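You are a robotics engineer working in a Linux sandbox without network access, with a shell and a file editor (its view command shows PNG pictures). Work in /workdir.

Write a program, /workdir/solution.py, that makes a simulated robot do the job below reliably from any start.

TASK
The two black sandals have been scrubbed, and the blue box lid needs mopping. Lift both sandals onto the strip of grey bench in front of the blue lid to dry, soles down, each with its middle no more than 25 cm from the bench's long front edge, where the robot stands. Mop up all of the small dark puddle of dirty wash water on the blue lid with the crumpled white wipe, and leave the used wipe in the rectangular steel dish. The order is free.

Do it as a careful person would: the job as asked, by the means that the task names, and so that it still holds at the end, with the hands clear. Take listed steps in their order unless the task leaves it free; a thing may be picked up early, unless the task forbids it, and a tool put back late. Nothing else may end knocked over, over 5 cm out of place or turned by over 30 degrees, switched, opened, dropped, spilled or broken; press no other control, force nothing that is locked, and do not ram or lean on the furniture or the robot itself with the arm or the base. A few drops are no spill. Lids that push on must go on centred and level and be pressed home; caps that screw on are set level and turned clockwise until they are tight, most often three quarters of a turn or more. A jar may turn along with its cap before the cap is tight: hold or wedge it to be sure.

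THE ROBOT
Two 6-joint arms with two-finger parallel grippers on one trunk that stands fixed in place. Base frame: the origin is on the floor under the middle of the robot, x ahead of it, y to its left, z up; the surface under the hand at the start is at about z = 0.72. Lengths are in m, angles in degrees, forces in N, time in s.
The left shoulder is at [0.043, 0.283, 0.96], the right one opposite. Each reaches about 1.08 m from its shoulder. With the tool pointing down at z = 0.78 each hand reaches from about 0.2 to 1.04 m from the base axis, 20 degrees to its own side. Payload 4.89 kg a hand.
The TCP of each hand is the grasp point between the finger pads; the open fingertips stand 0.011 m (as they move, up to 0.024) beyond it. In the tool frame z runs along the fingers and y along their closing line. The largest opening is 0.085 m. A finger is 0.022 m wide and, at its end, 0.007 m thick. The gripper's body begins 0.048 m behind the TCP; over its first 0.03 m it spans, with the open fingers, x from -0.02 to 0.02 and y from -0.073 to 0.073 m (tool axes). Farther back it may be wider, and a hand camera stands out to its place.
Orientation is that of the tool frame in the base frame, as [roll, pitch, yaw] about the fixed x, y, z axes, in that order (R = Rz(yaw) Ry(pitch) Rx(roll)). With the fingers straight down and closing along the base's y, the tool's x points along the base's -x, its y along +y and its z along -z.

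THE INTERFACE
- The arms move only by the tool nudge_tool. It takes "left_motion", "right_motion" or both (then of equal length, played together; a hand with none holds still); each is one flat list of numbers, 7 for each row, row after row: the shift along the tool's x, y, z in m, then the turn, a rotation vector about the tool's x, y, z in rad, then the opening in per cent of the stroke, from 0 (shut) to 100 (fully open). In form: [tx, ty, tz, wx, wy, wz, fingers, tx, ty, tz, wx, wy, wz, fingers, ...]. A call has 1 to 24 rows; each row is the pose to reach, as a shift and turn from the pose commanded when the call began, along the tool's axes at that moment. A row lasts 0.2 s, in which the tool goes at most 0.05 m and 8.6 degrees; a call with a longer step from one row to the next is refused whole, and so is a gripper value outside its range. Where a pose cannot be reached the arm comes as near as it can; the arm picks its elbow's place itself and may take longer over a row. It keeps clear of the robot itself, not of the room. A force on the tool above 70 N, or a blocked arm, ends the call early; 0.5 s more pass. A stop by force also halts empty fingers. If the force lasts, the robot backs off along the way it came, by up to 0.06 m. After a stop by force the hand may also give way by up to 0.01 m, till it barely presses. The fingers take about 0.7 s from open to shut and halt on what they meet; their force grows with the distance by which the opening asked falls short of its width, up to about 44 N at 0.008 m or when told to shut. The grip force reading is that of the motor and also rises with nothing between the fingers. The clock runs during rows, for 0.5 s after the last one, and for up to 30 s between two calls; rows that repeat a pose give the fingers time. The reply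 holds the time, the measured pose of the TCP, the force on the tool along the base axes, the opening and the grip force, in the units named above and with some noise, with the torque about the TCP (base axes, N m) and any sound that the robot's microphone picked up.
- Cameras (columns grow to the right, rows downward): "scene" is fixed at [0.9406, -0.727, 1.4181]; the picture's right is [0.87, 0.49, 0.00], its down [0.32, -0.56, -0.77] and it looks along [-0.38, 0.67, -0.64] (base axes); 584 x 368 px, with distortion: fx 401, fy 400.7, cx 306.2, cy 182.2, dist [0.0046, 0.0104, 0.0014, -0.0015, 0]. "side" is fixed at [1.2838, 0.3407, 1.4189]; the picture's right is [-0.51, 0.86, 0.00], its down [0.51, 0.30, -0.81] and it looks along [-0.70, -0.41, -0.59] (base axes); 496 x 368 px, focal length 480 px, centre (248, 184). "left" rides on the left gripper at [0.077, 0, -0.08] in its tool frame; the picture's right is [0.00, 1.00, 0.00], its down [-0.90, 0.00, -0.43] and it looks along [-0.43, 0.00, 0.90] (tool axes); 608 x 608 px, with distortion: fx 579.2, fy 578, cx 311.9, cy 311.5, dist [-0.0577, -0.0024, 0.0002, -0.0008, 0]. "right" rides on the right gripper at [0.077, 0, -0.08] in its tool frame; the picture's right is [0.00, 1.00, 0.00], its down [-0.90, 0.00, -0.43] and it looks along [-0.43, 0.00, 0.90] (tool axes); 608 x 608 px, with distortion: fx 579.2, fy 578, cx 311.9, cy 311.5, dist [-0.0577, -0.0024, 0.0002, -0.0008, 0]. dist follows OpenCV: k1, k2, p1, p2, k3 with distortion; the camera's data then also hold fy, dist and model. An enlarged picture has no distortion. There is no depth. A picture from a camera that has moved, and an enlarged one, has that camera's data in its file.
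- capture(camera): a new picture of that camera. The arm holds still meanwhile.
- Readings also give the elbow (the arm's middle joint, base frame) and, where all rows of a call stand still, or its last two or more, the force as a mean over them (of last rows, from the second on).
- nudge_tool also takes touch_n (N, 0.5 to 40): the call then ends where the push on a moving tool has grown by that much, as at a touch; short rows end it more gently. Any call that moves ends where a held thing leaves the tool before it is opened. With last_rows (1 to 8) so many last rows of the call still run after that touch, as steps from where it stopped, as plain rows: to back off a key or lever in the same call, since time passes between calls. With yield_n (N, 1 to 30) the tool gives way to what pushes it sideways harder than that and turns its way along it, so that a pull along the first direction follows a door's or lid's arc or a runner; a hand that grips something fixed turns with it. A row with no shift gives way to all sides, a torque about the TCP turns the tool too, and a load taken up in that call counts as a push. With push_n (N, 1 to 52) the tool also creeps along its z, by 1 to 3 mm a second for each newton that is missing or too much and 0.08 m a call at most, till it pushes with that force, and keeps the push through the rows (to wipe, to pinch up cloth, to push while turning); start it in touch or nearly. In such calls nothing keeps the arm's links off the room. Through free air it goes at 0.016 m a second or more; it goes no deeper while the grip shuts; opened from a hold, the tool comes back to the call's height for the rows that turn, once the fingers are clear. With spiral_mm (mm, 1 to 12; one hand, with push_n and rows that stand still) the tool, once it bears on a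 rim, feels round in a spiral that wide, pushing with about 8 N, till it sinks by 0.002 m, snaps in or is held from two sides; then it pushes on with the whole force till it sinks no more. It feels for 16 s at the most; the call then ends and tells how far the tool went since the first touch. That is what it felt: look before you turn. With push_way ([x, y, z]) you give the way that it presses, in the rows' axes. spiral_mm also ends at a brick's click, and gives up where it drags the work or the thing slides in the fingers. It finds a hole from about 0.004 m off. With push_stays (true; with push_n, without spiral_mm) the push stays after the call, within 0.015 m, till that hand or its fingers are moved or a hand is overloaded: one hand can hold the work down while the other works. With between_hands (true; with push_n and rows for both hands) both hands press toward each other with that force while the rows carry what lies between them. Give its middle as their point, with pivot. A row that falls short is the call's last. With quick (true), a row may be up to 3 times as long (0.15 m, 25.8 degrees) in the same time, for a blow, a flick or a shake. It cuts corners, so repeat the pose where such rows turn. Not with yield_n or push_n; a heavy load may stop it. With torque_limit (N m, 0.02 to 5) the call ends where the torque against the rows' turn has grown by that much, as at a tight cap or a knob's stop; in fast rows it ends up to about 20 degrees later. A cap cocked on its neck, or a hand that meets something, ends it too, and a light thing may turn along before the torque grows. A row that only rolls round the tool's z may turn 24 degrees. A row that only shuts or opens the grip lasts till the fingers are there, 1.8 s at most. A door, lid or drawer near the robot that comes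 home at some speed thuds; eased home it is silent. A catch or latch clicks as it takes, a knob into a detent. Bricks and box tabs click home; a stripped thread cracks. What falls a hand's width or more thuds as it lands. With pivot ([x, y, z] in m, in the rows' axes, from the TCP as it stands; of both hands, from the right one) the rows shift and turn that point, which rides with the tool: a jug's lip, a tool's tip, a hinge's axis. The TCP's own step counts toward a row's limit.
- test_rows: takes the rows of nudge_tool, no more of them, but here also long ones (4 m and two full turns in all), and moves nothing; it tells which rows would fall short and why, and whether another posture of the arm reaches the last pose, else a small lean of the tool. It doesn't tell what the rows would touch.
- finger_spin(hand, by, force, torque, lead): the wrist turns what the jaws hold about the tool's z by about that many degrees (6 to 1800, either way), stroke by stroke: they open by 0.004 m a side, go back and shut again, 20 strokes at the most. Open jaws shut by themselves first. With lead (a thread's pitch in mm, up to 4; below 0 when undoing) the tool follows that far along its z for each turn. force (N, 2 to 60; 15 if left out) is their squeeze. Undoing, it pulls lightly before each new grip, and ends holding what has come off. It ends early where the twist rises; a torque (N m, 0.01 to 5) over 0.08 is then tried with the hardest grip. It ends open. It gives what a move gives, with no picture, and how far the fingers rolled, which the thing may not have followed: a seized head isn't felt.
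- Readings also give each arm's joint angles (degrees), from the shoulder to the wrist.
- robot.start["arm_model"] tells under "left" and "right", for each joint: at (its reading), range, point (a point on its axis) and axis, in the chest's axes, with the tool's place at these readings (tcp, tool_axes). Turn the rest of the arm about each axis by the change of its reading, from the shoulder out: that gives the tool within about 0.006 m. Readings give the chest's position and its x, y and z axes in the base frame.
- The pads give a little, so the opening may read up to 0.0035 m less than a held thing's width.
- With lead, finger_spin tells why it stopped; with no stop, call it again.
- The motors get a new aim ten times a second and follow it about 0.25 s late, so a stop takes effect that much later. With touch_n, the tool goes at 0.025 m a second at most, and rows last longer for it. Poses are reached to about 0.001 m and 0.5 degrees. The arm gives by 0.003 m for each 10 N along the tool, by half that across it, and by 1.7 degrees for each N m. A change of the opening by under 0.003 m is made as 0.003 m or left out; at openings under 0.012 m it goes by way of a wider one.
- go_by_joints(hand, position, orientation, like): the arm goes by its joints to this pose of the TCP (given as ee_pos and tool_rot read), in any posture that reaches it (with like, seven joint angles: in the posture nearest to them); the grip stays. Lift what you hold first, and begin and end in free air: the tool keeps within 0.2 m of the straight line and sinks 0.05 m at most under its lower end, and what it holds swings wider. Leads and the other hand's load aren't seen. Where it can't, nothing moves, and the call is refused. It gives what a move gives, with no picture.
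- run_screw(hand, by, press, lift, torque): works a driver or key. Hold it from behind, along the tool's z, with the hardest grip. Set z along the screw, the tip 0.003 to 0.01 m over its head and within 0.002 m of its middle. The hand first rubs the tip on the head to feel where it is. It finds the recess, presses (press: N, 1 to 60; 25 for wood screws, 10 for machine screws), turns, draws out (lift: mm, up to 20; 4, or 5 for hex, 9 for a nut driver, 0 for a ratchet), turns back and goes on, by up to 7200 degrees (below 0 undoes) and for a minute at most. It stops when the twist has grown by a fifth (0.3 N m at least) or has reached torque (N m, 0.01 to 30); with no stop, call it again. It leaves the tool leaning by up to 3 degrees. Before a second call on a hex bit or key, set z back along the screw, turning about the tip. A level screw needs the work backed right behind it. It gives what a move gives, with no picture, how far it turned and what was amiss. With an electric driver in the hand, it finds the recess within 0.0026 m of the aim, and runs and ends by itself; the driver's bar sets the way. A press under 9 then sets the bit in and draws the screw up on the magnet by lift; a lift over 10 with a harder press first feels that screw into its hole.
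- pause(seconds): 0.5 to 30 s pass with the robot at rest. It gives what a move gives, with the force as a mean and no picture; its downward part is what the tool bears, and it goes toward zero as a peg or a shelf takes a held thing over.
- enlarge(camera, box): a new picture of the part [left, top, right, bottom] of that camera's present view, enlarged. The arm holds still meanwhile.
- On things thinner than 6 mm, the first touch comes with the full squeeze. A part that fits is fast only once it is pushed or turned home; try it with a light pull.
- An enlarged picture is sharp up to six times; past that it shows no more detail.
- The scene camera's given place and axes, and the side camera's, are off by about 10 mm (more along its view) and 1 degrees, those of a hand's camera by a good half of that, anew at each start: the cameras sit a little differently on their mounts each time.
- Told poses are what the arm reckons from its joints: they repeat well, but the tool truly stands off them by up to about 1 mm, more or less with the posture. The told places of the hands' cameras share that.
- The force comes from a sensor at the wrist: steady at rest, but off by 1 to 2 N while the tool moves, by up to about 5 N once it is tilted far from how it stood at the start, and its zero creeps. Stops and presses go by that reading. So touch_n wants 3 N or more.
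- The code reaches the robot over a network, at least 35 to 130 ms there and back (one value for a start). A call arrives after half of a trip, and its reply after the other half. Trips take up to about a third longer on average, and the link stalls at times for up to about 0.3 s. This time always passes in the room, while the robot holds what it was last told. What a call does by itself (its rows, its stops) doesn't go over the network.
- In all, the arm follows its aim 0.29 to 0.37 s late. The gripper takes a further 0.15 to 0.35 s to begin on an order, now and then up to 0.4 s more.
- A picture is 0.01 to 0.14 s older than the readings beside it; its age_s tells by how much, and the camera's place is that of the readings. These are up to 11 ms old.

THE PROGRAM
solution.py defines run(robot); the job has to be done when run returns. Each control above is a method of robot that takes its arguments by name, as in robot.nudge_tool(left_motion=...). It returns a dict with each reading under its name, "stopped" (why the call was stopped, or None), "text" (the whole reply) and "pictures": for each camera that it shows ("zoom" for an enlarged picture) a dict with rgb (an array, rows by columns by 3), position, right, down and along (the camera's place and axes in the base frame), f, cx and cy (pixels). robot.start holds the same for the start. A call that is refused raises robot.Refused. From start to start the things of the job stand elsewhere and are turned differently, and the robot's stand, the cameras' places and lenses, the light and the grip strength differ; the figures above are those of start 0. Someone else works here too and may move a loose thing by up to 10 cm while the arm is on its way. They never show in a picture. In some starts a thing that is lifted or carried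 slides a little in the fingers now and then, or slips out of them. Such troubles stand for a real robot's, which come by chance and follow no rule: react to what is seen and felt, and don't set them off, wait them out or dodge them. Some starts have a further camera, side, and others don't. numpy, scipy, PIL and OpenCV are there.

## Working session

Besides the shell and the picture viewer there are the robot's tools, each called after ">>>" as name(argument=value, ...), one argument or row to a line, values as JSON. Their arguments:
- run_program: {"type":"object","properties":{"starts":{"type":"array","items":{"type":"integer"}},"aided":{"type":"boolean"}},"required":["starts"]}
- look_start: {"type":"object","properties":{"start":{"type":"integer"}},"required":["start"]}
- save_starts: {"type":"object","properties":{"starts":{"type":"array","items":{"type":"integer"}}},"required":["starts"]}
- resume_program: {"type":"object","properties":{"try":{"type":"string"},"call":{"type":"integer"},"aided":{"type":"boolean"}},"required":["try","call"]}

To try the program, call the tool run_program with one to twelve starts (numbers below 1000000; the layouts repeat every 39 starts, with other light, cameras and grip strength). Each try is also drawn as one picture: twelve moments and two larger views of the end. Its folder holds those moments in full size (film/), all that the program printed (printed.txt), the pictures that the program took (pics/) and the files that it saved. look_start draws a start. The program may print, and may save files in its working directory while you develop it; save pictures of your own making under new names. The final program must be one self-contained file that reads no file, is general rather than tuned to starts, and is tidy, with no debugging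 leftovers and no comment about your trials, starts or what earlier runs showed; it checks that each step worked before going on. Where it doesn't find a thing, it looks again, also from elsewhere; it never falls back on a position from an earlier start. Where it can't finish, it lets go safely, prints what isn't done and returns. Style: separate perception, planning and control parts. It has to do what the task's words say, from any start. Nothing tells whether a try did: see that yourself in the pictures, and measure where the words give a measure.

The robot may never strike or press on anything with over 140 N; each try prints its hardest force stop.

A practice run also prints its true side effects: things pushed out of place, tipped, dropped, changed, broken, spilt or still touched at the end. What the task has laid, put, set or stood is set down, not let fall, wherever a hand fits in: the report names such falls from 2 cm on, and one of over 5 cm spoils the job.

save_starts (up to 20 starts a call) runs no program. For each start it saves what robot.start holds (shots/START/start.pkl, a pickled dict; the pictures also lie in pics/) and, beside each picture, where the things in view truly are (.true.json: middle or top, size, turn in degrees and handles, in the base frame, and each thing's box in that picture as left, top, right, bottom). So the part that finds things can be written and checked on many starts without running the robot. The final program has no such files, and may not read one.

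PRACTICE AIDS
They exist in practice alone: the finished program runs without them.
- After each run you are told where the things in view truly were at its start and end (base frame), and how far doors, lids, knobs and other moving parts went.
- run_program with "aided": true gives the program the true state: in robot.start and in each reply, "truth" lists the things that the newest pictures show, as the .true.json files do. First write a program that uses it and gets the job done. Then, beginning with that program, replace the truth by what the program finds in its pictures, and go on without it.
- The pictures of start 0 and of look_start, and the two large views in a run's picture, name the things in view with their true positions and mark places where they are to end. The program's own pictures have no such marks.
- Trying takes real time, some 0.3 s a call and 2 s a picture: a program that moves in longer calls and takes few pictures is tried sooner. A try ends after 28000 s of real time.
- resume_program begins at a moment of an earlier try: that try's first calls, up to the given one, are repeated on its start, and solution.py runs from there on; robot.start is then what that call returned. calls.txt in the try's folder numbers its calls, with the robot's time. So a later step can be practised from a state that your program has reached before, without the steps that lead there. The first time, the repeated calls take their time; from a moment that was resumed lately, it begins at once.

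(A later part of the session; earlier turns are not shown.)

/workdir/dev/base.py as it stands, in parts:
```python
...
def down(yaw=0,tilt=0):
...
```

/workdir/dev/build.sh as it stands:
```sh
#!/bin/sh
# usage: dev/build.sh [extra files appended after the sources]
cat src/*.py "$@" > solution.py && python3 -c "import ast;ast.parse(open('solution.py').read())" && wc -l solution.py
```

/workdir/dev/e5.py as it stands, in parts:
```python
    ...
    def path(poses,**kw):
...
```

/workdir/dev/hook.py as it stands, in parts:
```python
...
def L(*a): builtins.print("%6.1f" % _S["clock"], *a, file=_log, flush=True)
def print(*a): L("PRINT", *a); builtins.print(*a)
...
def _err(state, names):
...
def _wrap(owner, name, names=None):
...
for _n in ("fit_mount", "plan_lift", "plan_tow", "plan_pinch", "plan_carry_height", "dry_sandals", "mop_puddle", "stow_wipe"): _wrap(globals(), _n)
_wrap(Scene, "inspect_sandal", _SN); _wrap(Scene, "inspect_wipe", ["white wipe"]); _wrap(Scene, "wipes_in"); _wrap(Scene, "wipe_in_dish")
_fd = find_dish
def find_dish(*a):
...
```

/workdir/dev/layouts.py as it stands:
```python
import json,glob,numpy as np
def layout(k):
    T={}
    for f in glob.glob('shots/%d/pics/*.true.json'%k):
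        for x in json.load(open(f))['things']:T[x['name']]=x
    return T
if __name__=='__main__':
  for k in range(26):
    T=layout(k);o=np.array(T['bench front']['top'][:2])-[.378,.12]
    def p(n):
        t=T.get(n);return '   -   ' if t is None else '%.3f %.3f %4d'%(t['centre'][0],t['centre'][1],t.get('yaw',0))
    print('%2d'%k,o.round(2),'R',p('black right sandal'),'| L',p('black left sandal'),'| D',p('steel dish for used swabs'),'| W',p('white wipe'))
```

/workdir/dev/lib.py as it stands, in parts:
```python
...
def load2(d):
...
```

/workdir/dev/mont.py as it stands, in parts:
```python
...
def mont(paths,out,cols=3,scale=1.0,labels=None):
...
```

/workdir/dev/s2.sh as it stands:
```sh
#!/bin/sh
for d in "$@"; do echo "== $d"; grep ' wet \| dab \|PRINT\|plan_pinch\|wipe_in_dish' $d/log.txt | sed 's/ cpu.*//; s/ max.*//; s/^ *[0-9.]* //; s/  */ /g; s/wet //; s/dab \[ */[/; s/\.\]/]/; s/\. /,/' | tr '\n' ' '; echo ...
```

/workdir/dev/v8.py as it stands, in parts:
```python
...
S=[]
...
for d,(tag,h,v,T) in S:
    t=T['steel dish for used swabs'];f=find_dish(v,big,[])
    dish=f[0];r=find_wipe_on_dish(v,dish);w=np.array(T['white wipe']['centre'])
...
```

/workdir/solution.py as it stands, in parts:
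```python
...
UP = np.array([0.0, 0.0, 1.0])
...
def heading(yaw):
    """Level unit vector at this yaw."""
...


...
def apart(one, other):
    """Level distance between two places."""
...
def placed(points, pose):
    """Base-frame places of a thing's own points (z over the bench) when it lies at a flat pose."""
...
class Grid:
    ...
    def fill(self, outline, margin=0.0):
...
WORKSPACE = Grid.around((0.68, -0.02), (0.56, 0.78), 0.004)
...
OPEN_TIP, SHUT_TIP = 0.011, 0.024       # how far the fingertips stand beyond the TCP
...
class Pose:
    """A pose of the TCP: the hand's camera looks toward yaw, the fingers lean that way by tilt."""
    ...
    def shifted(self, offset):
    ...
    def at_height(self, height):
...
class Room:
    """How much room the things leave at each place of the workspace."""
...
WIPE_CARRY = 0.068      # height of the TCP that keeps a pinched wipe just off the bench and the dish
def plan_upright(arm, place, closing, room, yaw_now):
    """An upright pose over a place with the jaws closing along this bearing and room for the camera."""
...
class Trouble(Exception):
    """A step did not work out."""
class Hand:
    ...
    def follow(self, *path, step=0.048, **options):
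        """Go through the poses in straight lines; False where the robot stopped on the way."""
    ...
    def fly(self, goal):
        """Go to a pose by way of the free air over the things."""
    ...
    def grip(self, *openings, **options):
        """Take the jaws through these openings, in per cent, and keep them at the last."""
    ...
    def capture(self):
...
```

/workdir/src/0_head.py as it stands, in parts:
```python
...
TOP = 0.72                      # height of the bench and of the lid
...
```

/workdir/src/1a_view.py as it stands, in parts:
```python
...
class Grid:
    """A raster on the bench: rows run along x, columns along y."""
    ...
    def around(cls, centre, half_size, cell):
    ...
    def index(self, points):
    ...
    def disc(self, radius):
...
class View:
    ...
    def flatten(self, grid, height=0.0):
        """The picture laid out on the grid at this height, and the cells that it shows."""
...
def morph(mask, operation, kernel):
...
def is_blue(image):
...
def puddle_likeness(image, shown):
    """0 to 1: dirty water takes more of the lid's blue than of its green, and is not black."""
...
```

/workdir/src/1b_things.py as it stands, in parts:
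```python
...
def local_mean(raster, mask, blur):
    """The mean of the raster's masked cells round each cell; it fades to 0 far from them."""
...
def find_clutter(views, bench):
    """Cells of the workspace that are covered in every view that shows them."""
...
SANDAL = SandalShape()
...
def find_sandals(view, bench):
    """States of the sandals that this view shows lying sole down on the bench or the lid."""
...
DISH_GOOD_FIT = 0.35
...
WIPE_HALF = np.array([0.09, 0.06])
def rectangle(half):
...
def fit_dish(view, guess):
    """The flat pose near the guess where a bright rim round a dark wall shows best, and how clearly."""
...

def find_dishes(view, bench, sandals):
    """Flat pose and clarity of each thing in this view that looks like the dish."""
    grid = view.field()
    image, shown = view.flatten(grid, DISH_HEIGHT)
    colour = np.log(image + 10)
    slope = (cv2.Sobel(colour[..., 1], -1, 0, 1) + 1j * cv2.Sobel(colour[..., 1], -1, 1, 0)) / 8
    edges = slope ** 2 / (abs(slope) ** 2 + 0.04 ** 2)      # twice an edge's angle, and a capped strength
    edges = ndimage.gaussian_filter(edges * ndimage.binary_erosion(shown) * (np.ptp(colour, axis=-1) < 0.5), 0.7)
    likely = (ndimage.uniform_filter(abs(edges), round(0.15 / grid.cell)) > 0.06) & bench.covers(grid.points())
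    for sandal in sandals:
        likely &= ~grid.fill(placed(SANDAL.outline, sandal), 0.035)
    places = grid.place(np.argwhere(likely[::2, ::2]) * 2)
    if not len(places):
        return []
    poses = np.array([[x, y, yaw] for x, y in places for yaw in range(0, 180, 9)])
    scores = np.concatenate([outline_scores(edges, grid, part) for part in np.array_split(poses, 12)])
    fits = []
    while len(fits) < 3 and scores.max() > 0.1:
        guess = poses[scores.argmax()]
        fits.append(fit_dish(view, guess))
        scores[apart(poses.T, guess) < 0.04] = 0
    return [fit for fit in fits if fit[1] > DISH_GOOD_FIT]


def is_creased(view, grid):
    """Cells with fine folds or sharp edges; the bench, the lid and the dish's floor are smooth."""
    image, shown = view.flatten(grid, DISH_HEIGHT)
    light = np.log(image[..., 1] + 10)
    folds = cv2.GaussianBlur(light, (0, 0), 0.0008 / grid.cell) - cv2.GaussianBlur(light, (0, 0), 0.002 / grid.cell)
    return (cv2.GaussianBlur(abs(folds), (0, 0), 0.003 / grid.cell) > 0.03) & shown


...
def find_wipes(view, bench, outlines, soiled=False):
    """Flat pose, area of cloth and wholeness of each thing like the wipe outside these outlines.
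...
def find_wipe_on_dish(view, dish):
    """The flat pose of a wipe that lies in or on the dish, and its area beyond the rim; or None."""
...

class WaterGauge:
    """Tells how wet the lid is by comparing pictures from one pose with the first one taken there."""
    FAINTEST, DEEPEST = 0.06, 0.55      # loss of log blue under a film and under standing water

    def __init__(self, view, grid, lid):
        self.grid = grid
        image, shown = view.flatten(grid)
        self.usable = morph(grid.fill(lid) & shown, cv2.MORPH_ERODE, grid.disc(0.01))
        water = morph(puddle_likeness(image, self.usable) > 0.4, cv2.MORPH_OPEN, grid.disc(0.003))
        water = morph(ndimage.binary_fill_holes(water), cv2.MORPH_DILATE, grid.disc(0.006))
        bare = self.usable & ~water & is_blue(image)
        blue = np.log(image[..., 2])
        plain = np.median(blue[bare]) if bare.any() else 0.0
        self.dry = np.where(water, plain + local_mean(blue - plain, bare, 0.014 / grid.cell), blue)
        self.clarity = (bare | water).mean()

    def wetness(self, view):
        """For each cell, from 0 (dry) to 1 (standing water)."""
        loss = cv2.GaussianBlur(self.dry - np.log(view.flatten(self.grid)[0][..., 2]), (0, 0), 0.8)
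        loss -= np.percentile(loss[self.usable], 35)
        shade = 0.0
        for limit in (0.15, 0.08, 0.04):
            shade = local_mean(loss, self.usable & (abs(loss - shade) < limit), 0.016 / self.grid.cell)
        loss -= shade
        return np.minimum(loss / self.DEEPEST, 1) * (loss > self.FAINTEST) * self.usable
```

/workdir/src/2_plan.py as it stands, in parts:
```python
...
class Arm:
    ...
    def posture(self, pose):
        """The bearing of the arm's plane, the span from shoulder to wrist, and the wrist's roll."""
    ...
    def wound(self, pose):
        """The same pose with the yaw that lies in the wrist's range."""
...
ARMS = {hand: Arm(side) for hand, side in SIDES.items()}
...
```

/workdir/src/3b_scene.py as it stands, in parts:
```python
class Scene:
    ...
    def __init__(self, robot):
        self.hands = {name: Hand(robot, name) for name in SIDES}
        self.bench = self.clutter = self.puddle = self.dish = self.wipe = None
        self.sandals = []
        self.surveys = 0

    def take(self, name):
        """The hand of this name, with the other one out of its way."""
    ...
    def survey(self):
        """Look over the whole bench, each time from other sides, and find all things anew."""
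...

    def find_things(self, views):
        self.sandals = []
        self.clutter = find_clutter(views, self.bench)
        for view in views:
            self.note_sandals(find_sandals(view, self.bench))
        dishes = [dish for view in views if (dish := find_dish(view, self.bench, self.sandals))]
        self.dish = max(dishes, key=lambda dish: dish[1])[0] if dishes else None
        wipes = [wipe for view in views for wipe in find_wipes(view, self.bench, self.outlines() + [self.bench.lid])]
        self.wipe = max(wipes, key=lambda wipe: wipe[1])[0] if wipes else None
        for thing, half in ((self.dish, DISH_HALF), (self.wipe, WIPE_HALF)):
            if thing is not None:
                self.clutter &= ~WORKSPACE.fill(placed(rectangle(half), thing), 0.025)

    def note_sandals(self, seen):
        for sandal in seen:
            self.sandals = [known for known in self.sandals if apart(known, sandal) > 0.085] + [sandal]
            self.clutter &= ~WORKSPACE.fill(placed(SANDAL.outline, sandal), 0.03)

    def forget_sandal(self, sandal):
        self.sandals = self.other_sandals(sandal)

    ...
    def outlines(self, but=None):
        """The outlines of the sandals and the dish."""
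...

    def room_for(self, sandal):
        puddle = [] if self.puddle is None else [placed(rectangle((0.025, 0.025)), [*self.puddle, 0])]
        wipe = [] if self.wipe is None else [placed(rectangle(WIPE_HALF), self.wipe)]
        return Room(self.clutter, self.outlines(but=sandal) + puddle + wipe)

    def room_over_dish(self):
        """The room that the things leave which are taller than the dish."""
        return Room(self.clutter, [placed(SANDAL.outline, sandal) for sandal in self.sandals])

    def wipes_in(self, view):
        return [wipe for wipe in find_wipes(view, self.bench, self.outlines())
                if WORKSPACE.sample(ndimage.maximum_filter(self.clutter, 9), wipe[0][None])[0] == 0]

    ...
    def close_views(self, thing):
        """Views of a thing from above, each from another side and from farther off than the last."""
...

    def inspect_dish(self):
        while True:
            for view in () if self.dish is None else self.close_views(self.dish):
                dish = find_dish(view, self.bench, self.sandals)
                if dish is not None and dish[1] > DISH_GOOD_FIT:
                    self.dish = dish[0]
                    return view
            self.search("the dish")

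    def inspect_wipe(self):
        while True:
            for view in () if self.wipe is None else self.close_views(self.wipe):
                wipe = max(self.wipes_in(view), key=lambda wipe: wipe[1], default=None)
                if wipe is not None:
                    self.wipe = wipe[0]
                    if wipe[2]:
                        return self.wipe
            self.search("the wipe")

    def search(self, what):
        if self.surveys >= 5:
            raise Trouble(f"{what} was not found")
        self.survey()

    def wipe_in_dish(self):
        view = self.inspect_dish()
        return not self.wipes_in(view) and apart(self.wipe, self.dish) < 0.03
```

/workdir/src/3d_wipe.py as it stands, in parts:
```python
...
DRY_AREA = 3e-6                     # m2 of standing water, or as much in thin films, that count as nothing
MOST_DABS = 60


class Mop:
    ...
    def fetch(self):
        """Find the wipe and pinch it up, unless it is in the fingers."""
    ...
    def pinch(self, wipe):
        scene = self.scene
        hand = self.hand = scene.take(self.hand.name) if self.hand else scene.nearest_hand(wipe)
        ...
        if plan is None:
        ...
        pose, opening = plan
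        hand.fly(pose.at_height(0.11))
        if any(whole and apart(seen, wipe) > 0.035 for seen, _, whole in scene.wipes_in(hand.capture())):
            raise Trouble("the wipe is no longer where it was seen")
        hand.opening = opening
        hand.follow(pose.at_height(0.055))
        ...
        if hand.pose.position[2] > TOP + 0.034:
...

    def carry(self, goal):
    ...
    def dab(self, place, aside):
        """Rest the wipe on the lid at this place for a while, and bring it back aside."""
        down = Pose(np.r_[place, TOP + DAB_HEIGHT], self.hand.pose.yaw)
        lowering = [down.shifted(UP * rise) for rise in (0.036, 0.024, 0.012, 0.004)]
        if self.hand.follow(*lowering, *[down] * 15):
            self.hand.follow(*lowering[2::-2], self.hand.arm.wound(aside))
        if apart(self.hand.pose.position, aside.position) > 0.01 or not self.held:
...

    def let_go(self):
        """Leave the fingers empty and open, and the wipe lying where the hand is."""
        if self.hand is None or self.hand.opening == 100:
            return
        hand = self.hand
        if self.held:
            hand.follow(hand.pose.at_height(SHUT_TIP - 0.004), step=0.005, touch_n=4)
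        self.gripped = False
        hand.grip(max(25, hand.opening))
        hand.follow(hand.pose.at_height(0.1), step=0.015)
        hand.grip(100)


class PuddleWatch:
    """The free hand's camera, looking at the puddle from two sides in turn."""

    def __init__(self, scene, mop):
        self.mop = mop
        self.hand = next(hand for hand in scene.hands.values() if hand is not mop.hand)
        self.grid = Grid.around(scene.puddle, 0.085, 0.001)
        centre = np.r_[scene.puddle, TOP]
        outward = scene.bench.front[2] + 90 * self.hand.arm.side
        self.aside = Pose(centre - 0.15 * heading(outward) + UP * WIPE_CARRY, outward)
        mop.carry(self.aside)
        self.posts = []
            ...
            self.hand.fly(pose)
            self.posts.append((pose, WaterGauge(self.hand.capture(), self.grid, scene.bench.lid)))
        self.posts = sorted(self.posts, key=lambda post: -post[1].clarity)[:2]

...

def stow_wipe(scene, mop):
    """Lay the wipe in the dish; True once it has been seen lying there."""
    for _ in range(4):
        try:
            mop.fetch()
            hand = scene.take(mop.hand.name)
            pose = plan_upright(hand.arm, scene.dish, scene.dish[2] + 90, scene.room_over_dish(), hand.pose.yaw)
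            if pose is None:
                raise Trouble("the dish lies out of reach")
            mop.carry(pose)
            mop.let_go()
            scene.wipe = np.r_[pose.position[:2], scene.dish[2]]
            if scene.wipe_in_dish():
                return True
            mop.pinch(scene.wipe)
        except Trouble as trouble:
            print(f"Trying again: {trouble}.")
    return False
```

```bash
cd /workdir; cat > dev/l2.py <<'E'
import sys;sys.path.insert(0,'dev')
from layouts import *
for k in range(26):
    T=layout(k);o=np.array(T['bench front']['top'][:2])-[.378,.12]
    print(k,*['%s(%.2f,%.2f)'%(n.split()[-1][:7] if 'dish' not in n else 'DISH',*(np.array(t['centre'][:2])-o)) for n,t in sorted(T.items()) if 'centre' in t and 'sandal' not in n and 'wipe' not in n])
E
python3 dev/l2.py
```

```text
0 swab(0.88,0.34) toothbr(0.72,0.40) DISH(0.36,-0.24) collar(0.93,0.19) DISH(0.93,0.19)
1 swab(0.87,0.34) bottle(0.93,0.19) toothbr(0.72,0.40) DISH(0.45,-0.44) collar(0.93,0.19) DISH(0.93,0.19) bowl(0.92,0.08) brush(0.44,0.50)
2 cup(0.61,-0.62) DISH(0.51,-0.50) brush(0.44,0.50)
3 swab(0.88,0.34) toothbr(0.72,0.40) DISH(0.47,-0.25) brush(0.44,0.50)
4 swab(0.88,0.34) toothbr(0.72,0.40) DISH(0.58,-0.40) DISH(0.93,0.19)
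5 toothbr(0.72,0.40) DISH(0.38,-0.21)
6 swab(0.88,0.35) toothbr(0.72,0.40) DISH(0.45,-0.25)
7 cup(0.61,-0.62) DISH(0.58,-0.33)
8 swab(0.87,0.33) cup(0.61,-0.62) toothbr(0.72,0.40) sponge(0.75,-0.66) DISH(0.66,-0.30) collar(0.93,0.19) DISH(0.93,0.19)
9 toothbr(0.72,0.40) DISH(0.50,-0.28)
10 swab(0.87,0.35) toothbr(0.72,0.40) DISH(0.43,-0.46) collar(0.93,0.19) DISH(0.93,0.19) brush(0.44,0.50)
11 swab(0.88,0.35) toothbr(0.72,0.40) DISH(0.47,-0.52) collar(0.93,0.19) DISH(0.93,0.19)
12 cup(0.61,-0.62) toothbr(0.72,0.40) DISH(0.57,-0.51) brush(0.44,0.50)
13 toothbr(0.72,0.40) DISH(0.55,-0.46)
14 swab(0.88,0.35) cup(0.61,-0.62) bottle(0.93,0.19) toothbr(0.72,0.40) DISH(0.49,-0.33) collar(0.93,0.19) DISH(0.93,0.19)
15 tub(0.89,0.34) swab(0.88,0.34) bottle(0.93,0.19) toothbr(0.72,0.40) DISH(0.52,-0.49) collar(0.93,0.19) DISH(0.93,0.19) bowl(0.92,0.08)
16 swab(0.87,0.33) cup(0.61,-0.62) cap(0.92,-0.66) toothbr(0.72,0.40) sponge(0.75,-0.66) DISH(0.40,-0.31) collar(0.93,0.19) DISH(0.93,0.19)
17 cup(0.61,-0.62) toothbr(0.72,0.40) DISH(0.51,-0.36) collar(0.93,0.19) DISH(0.93,0.19)
18 cup(0.61,-0.62) DISH(0.50,-0.15) brush(0.44,0.50)
19 swab(0.87,0.35) toothbr(0.72,0.40) DISH(0.46,-0.12) collar(0.93,0.19) DISH(0.93,0.19) brush(0.44,0.50)
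20 swab(0.88,0.35) cup(0.61,-0.62) toothbr(0.72,0.40) DISH(0.62,-0.34) collar(0.93,0.19) DISH(0.93,0.19)
21 swab(0.87,0.35) toothbr(0.72,0.40) DISH(0.42,-0.14)
22 swab(0.87,0.35) toothbr(0.72,0.40) DISH(0.47,-0.39)
23 swab(0.87,0.35) toothbr(0.72,0.40) DISH(0.36,-0.33) collar(0.93,0.19) DISH(0.93,0.19)
24 swab(0.87,0.33) toothbr(0.72,0.40) DISH(0.55,-0.29) DISH(0.93,0.19)
25 swab(0.89,0.35) toothbr(0.72,0.40) DISH(0.44,-0.34)
```

```bash
cd /workdir; python3 - <<'E'
p='src/1b_things.py';s=open(p).read()
old=s[s.index("class WaterGauge"):s.index("    def wetness(self, view)")]
new='''class WaterGauge:
    """Tells how wet the lid is by comparing pictures from one pose with the first one taken there."""
    FAINTEST, DEEPEST = 0.06, 0.55      # loss of log blue under a film and under standing water

    def __init__(self, view, grid):
        self.grid = grid
        image, shown = view.flatten(grid)
        water = morph(puddle_likeness(image, shown) > 0.4, cv2.MORPH_OPEN, grid.disc(0.003))
        water = morph(ndimage.binary_fill_holes(water), cv2.MORPH_DILATE, grid.disc(0.006))
        bare = is_blue(image) & shown & ~water
        self.usable = morph(ndimage.binary_fill_holes(bare | water), cv2.MORPH_ERODE, grid.disc(0.003))
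        blue = np.log(image[..., 2])
        plain = np.median(blue[bare]) if bare.any() else 0.0
        dry = np.where(water, plain + local_mean(blue - plain, bare, 0.014 / grid.cell), blue)
        self.dry = cv2.erode(cv2.GaussianBlur(dry, (0, 0), 0.8), grid.disc(0.001))     # edges may shift a little
        self.clarity = (bare | water).mean()

'''
s=s.replace(old,new)
s=s.replace("""        loss = cv2.GaussianBlur(self.dry - np.log(view.flatten(self.grid)[0][..., 2]), (0, 0), 0.8)
""","""        loss = self.dry - cv2.GaussianBlur(np.log(view.flatten(self.grid)[0][..., 2]), (0, 0), 0.8)
""")
open(p,'w').write(s)
E
cat > dev/v13.py <<'E'
exec(open('dev/lib.py').read())
ims=[]
for d in sys.argv[1:]:
    V,bench,cl,ex=load2(d);puddle=ex[0][2];g=Grid.around(puddle,.085,.001)
    G=[(v,WaterGauge(v,g)) for tag,h,v,T in V if tag.startswith('__init__')]
    W=[v for tag,h,v,T in V if tag.startswith('wetness')]
    out=[];acc=0
    for i,v in list(enumerate(W)):
        ga=min(G,key=lambda x:np.linalg.norm(x[0].picture['position']-v.picture['position']))[1]
        w=ga.wetness(v);out.append('%.1f'%w.sum() if w.sum()<10 else '%.0f'%w.sum())
        if i>11:acc=acc+(w>0)
    print(d,[round(x[1].clarity,2) for x in G],*out)
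    ims+=[v.flatten(g)[0][...,::-1].clip(0,255).astype(np.uint8),np.dstack([(acc>0)*255,np.minimum(acc*30,255),~ga.usable*90]).astype(np.uint8)]
mont(ims,'view/a.png',4,2)
E
python3 dev/v13.py runs/031_start3 runs/031_start22
```

```text
runs/031_start3 [np.float64(0.97), np.float64(0.96), np.float64(0.94)] 1808 1597 1188 962 646 440 410 290 238 106 15 8.7 0.1 0.0
runs/031_start22 [np.float64(0.94), np.float64(0.94), np.float64(0.9)] 1807 1513 1053 905 639 558 456 268 55 8.1 3.5 0.0 0.0 0.3 0.0 0.0 0.1 0.0 0.0 0.0 0.4 0.0 0.0 0.0 0.0 0.0 0.0 0.0 0.0 0.0 0.0 0.0 0.0 0.0 0.0 0.0 0.0 0.0 0.0 0.0 0.0 0.0 0.0 0.0 0.0 0.0 0.0 0.0 0.0 0.0 0.0 0.0 0.0 0.0 0.0 0.0 0.0 0.0 0.0 0.0 0.0
```

View /workdir/view/a.png

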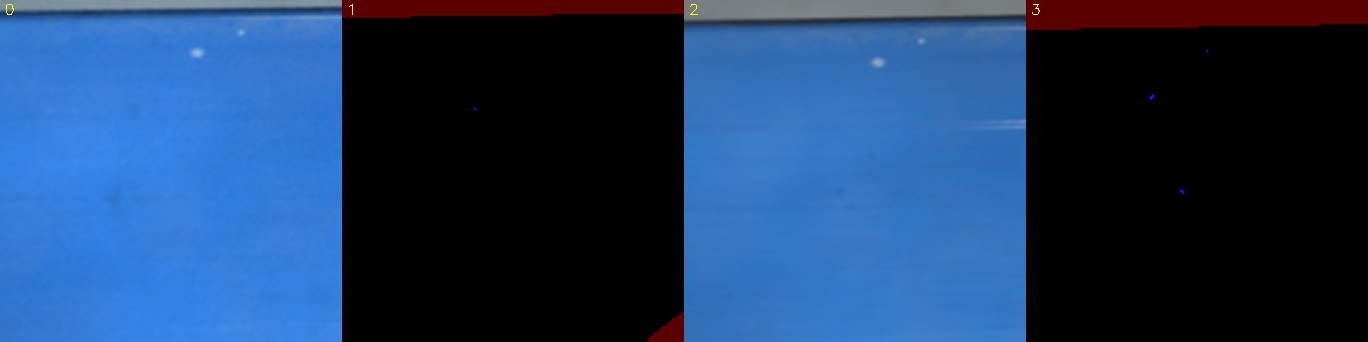

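```bash
cd /workdir; python3 - <<'E'
p='src/3b_scene.py';s=open(p).read()
s=s.replace("""        self.sandals = []
        self.surveys = 0
""","""        self.sandals = []
        self.wipe_soiled = False
        self.surveys = 0
""")
old=s[s.index("    def find_things"):s.index("    def forget_sandal")]
new='''    def find_things(self, views):
        self.sandals = []
        for view in views:
            self.note_sandals(find_sandals(view, self.bench))
        self.dish = clearest(dish for view in views for dish in find_dishes(view, self.bench, self.sandals))
        if self.wipe_soiled:
            self.wipe = clearest(wipe for view in views for wipe in self.wipes_in(view))
        else:
            elsewhere = self.outlines() + [self.bench.lid]
            self.wipe = clearest(wipe for view in views for wipe in find_wipes(view, self.bench, elsewhere))
        self.clutter = find_clutter(views, self.bench)
        for outline in self.outlines() + self.wipe_outline():
            self.clutter &= ~WORKSPACE.fill(outline, 0.03)

    def note_sandals(self, seen):
        for sandal in seen:
            self.sandals = [known for known in self.sandals if apart(known, sandal) > 0.085] + [sandal]
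            self.clutter &= ~WORKSPACE.fill(placed(SANDAL.outline, sandal), 0.03)

'''
s=s.replace(old,new)
s=s.replace("""        self.bench = self.clutter = self.puddle = self.dish = self.wipe = None
""","""        self.bench = self.puddle = self.dish = self.wipe = None
        self.clutter = np.zeros(WORKSPACE.shape, bool)
""")
old=s[s.index("    def room_for"):s.index("    def room_over_dish")]
new='''    def wipe_outline(self):
        return [] if self.wipe is None else [placed(rectangle(WIPE_HALF), self.wipe)]

    def room_for(self, sandal):
        puddle = [] if self.puddle is None else [placed(rectangle((0.025, 0.025)), [*self.puddle, 0])]
        return Room(self.clutter, self.outlines(but=sandal) + puddle + self.wipe_outline())

'''
s=s.replace(old,new)
s=s.replace("find_wipes(view, self.bench, self.outlines())\n","find_wipes(view, self.bench, self.outlines(), self.wipe_soiled)\n")
old=s[s.index("    def inspect_dish"):]
new='''    def inspect_dish(self):
        """Find the dish in a close view; that view."""
        while True:
            for view in () if self.dish is None else self.close_views(self.dish):
                dish = clearest(find_dishes(view, self.bench, self.sandals, self.dish))
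                if dish is not None:
                    self.dish = dish
                    return view
            self.search("the dish")

    def inspect_wipe(self):
        """Find the wipe in a close view; its flat pose."""
        while True:
            if self.wipe_soiled and (self.wipe is None or apart(self.wipe, self.dish) < 0.15):
                if self.wipe_overhang() is not None:
                    return self.wipe
            for view in () if self.wipe is None else self.close_views(self.wipe):
                wipe = max(self.wipes_in(view), key=lambda wipe: wipe[1], default=None)
                if wipe is not None:
                    self.wipe = wipe[0]
                    if wipe[2]:
                        return self.wipe
            self.search("the wipe")

    def wipe_overhang(self):
        """Look at the dish: how much of the wipe lies beyond its rim, or None where the dish is empty."""
        seen = find_wipe_on_dish(self.inspect_dish(), self.dish)
        if seen is None:
            return None
        self.wipe, overhang = seen
        return overhang

    def search(self, what):
        if self.surveys >= 5:
            raise Trouble(f"{what} was not found")
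        self.survey()
'''
s=s.replace(old,new)
s=s.replace("if self.wipe_soiled and (self.wipe is None or apart(self.wipe, self.dish) < 0.15):\n                if self.wipe_overhang() is not None:\n                    return self.wipe",
"if self.wipe_soiled and self.wipe_overhang() is not None:\n                return self.wipe")
open(p,'w').write(s)

p='src/1b_things.py';s=open(p).read()
s=s.replace('''def find_dishes(view, bench, sandals):
    """Flat pose and clarity of each thing in this view that looks like the dish."""
''','''def dish_guesses(view, bench, sandals):
    """Rough flat poses of the things in this view that have about the dish's outline."""
''')
old=s[s.index("    fits = []\n    while len(fits)"):s.index("def is_creased")]
new='''    guesses = []
    while len(guesses) < 3 and scores.max() > 0.1:
        guesses.append(poses[scores.argmax()])
        scores[apart(poses.T, guesses[-1]) < 0.04] = 0
    return guesses


def find_dishes(view, bench, sandals, *expected):
    """Flat pose and clarity of each thing in this view that looks like the dish."""
    fits = [fit_dish(view, guess) for guess in (*dish_guesses(view, bench, sandals), *expected)]
    return [fit for fit in fits if fit[1] > DISH_GOOD_FIT]


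def clearest(finds):
    """The pose of the find with the highest score, or None."""
    return max(finds, key=lambda find: find[1], default=(None,))[0]


'''
s=s.replace(old,new)
open(p,'w').write(s)

p='src/3d_wipe.py';s=open(p).read()
s=s.replace("MOST_DABS = 60\n","MOST_DABS = 40\nMOST_OVERHANG = 0.0006              # m2 of the wipe, a corner's tip, that may stand out over the dish's rim\n")
old=s[s.index("        hand.fly(pose.at_height(0.11))"):s.index("        hand.opening = opening")]
new='''        hover = pose.at_height(0.11)
        hand.fly(hover)
        if all(apart(seen, wipe) > 0.025 for seen, _, _ in scene.wipes_in(hand.capture())):
            if apart(scene.inspect_wipe(), wipe) > 0.012:
                raise Trouble("the wipe is no longer where it was seen")
            scene.take(hand.name).fly(hover)
'''
s=s.replace(old,new)
s=s.replace("""        lowering = [down.shifted(UP * rise) for rise in (0.036, 0.024, 0.012, 0.004)]
""","""        lowering = [down.shifted(UP * rise) for rise in (0.036, 0.024, 0.012, 0.004)]
        self.scene.wipe_soiled = True
""")
old=s[s.index("    def let_go"):s.index("class PuddleWatch")]
new='''    def let_go(self):
        """Leave the fingers empty and open, and the wipe lying where the hand is."""
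        hand = self.hand
        if hand is None or hand.opening == 100:
            return
        if self.held:
            hand.follow(hand.pose.at_height(SHUT_TIP - 0.004), step=0.005, touch_n=4)
        low = hand.pose
        if self.gripped:
            self.scene.wipe = np.r_[low.position[:2], low.yaw + 90]
            self.gripped = False
            hand.grip(50)
            hand.follow(low.shifted(UP * 0.015))
            hand.grip(20)           # this sheds the folds that cling to the fingers' backs
        hand.follow(low.at_height(0.07), step=0.015)
        hand.grip(100)


'''
s=s.replace(old,new)
s=s.replace("""        self.grid = Grid.around(scene.puddle, 0.085, 0.001)
""","""        self.grid = Grid.around(scene.puddle, (0.085, 0.1), 0.001)
""")
s=s.replace("""        self.aside = Pose(centre - 0.15 * heading(outward) + UP * WIPE_CARRY, outward)
""","""        # A dab pushes water along the jaws' closing line, so that line runs parallel to the lid's near edge.
        self.aside = Pose(centre - 0.17 * heading(outward) + UP * WIPE_CARRY, scene.bench.front[2])
""")
s=s.replace("WaterGauge(self.hand.capture(), self.grid, scene.bench.lid)","WaterGauge(self.hand.capture(), self.grid)")
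old=s[s.index("def stow_wipe"):]
new='''def stow_wipe(scene, mop):
    """Lay the wipe in the dish; True once it has been seen lying there."""
    scene.wipe_soiled = True
    for _ in range(4):
        try:
            mop.fetch()
            hand = scene.take(mop.hand.name)
            pose = plan_upright(hand.arm, scene.dish, scene.dish[2], scene.room_over_dish(), hand.pose.yaw)
            if pose is None:
                raise Trouble("the dish lies out of reach")
            mop.carry(pose)
            mop.let_go()
            overhang = scene.wipe_overhang()
            if overhang is not None and overhang < MOST_OVERHANG:
                return True
            print("The wipe is not well inside the dish; taking it anew.")
        except Trouble as trouble:
            print(f"Trying again: {trouble}.")
    return False
'''
s=s.replace(old,new)
open(p,'w').write(s)

p='dev/hook.py';s=open(p).read()
s=s.replace('_wrap(Scene, "wipe_in_dish")','_wrap(Scene, "wipe_overhang")')
old=s[s.index("_fd = find_dish"):s.index("_wt = ")]
s=s.replace(old,'''_fd = find_dishes
def find_dishes(*a):
    v = _fd(*a)
    if "scene" in _S: L("find_dishes", [(round(x[1], 2), _err(x[0], ["steel dish for used swabs"])) for x in v])
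    return v
''')
open(p,'w').write(s)
E
sed -i 's/wipe_in_dish/wipe_overhang/' dev/s2.sh
sed -i 's/f=find_dish(v,big,\[\])/f=max(find_dishes(v,big,[],np.r_[t["centre"][:2],t["yaw"]]+[.006,-.005,3]),key=lambda f:f[1])/' dev/v8.py; python3 dev/v8.py; dev/build.sh dev/hook.py; python3 -m pyflakes solution.py 2>&1 | head
```

```text
start22 dish 0.60 err 1 floor 0.01 true off [152. 252.] None
start22 dish 0.51 err 0 floor 0.26 true off [-22. -50.] est off 53 err 4 beyond 2598
_start3 dish 0.60 err 0 floor 0.01 true off [-187.  264.] None
_start3 dish 0.57 err 1 floor 0.72 true off [ 6. -6.] est off 16 err 11 beyond 124
_start1 dish 0.59 err 1 floor 0.66 true off [-12.  -7.] est off 15 err 15 beyond 96
_start1 dish 0.65 err 1 floor 0.60 true off [ 1. -2.] est off 10 err 12 beyond 48
_start1 dish 0.65 err 1 floor 0.42 true off [-3. -2.] est off 8 err 9 beyond 11
_start1 dish 0.64 err 1 floor 0.42 true off [-8. -3.] est off 9 err 6 beyond 12
start13 dish 0.43 err 1 floor 0.67 true off [5. 1.] est off 10 err 12 beyond 145
start13 dish 0.42 err 1 floor 0.54 true off [-0.  8.] est off 1 err 8 beyond 16
start13 dish 0.39 err 1 floor 0.39 true off [ 7. -7.] est off 14 err 8 beyond 23
start13 dish 0.42 err 1 floor 0.43 true off [ 5. -0.] est off 10 err 5 beyond 19
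start14 dish 0.45 err 3 floor 0.49 true off [-22. -19.] est off 36 err 7 beyond 1311
start14 dish 0.57 err 3 floor 0.70 true off [6. 0.] est off 4 err 2 beyond 4
start14 dish 0.62 err 3 floor 0.45 true off [-5. -5.] est off 1 err 6 beyond 11
start14 dish 0.65 err 3 floor 0.33 true off [ 3. -1.] est off 3 err 1 beyond 0
start22 dish 0.50 err 3 floor 0.48 true off [-27.   2.] est off 33 err 6 beyond 999
start22 dish 0.60 err 3 floor 0.65 true off [-15.  -3.] est off 9 err 7 beyond 6
start22 dish 0.58 err 2 floor 0.53 true off [ 1. -3.] est off 7 err 5 beyond 2
start22 dish 0.61 err 3 floor 0.46 true off [4. 0.] est off 7 err 5 beyond 6
start24 dish 0.55 err 9 floor 0.65 true off [ 3. -8.] est off 13 err 4 beyond 57
start24 dish 0.60 err 9 floor 0.51 true off [6. 6.] est off 5 err 6 beyond 0
start24 dish 0.58 err 8 floor 0.33 true off [-2. -4.] est off 4 err 4 beyond 0
start24 dish 0.62 err 9 floor 0.32 true off [ 0. -2.] est off 2 err 3 beyond 0
_start3 dish 0.51 err 7 floor 0.55 true off [-8.  0.] est off 20 err 27 beyond 88
_start3 dish 0.50 err 6 floor 0.41 true off [ 4. 14.] est off 30 err 21 beyond 756
_start3 dish 0.52 err 6 floor 0.38 true off [3. 1.] est off 19 err 17 beyond 24
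_start3 dish 0.53 err 6 floor 0.34 true off [5. 1.] est off 22 err 17 beyond 46
_start4 dish 0.49 err 6 floor 0.48 true off [29. -9.] est off 32 err 6 beyond 496
_start4 dish 0.60 err 5 floor 0.57 true off [ 8. -4.] est off 12 err 5 beyond 0
_start4 dish 0.55 err 5 floor 0.35 true off [-6. 12.] est off 17 err 4 beyond 29
_start4 dish 0.56 err 5 floor 0.35 true off [-2. -7.] est off 7 err 8 beyond 0
_start7 dish 0.41 err 9 floor 0.67 true off [11. -6.] est off 12 err 11 beyond 49
_start7 dish 0.40 err 9 floor 0.66 true off [ 3. -2.] est off 2 err 2 beyond 0
_start7 dish 0.42 err 8 floor 0.48 true off [-2. -1.] est off 7 err 5 beyond 0
_start7 dish 0.42 err 9 floor 0.48 true off [ 3. -1.] est off 5 err 7 beyond 0
1610 solution.py
python3.13: No module named pyflakes
```

```bash
cd /workdir; python3 - <<'E'
p='src/3d_wipe.py';s=open(p).read()
s=s.replace("MOST_OVERHANG = 0.0006 ","MOST_OVERHANG = 0.0003 ")
s=s.replace("        hand.follow(low.at_height(0.07), step=0.015)\n","        hand.follow(low.at_height(max(0.07, hand.pose.position[2] - TOP)), step=0.015)\n")
open(p,'w').write(s)
E
cat > dev/p4.py <<'E'
import glob as _g
for _f in sorted(_g.glob('src/*.py')):exec(compile(open(_f).read(),_f,'exec'))
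for sx,sy in itertools.product((0,.05),(0,.05,.1)):
    c=np.array([.681+sx,.03+sy,TOP]);a=ARMS['right']
    print(sx,sy,[np.round(a.posture(a.wound(Pose(c+[dx,dy,h],0))),2).tolist() for dx,dy,h in((0,-.17,.068),(.08,.1,.026))])
E
python3 dev/p4.py; dev/build.sh dev/hook.py
```

```text
0 0 [[13.53, 0.57, -13.53], [29.92, 0.78, -29.92]]
0 0.05 [[17.58, 0.6, -17.58], [32.65, 0.81, -32.65]]
0 0.1 [[21.42, 0.62, -21.42], [35.2, 0.85, -35.2]]
0.05 0 [[12.59, 0.62, -12.59], [28.38, 0.82, -28.38]]
0.05 0.05 [[16.41, 0.64, -16.41], [31.03, 0.85, -31.03]]
0.05 0.1 [[20.04, 0.66, -20.04], [33.53, 0.89, -33.53]]
1610 solution.py
```

```bash
cd /workdir; cat > dev/p4.py <<'E'
import glob as _g
for _f in sorted(_g.glob('src/*.py')):exec(compile(open(_f).read(),_f,'exec'))
for sx,sy in itertools.product((0,.05),(0,.05,.1)):
    c=np.array([.681+sx,.03+sy,TOP])
    for h,a in ARMS.items():print(sx,sy,h,[round(a.posture(a.wound(Pose(c+[dx,dy,.026],0)))[1],3).item() for dx,dy in((0,0),(0,.03),(0,.06),(.03,0),(.03,.03),(0,-.06))],'wipe',round(a.posture(a.wound(Pose(np.array([.755+sx,-.397+sy,TOP+.02]),0)))[1],3))
E
python3 dev/p4.py
```

```text
0 0 left [0.623, 0.607, 0.592, 0.649, 0.634, 0.657] wipe 0.965
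0 0 right [0.657, 0.675, 0.694, 0.682, 0.699, 0.623] wipe 0.584
0 0.05 left [0.597, 0.583, 0.57, 0.624, 0.61, 0.628] wipe 0.927
0 0.05 right [0.688, 0.707, 0.727, 0.712, 0.73, 0.651] wipe 0.588
0 0.1 left [0.574, 0.562, 0.551, 0.602, 0.59, 0.602] wipe 0.891
0 0.1 right [0.72, 0.741, 0.762, 0.743, 0.763, 0.681] wipe 0.595
0.05 0 left [0.666, 0.651, 0.638, 0.693, 0.678, 0.698] wipe 0.999
0.05 0 right [0.698, 0.716, 0.734, 0.724, 0.741, 0.666] wipe 0.635
0.05 0.05 left [0.642, 0.629, 0.617, 0.669, 0.656, 0.671] wipe 0.962
0.05 0.05 right [0.728, 0.746, 0.765, 0.752, 0.77, 0.693] wipe 0.638
0.05 0.1 left [0.621, 0.609, 0.599, 0.649, 0.637, 0.647] wipe 0.926
0.05 0.1 right [0.759, 0.778, 0.798, 0.782, 0.801, 0.722] wipe 0.645
```

```bash
cd /workdir; sed -i 's/        down = Pose(np.r_\[place, TOP + DAB_HEIGHT\], self.hand.pose.yaw)/        down = self.hand.arm.drawn_in(Pose(np.r_[place, TOP + DAB_HEIGHT], self.hand.pose.yaw))/' src/3d_wipe.py; grep -n 'down = ' src/3d_wipe.py; dev/build.sh dev/hook.py
```

```text
69:        down = self.hand.arm.drawn_in(Pose(np.r_[place, TOP + DAB_HEIGHT], self.hand.pose.yaw))
1610 solution.py
```

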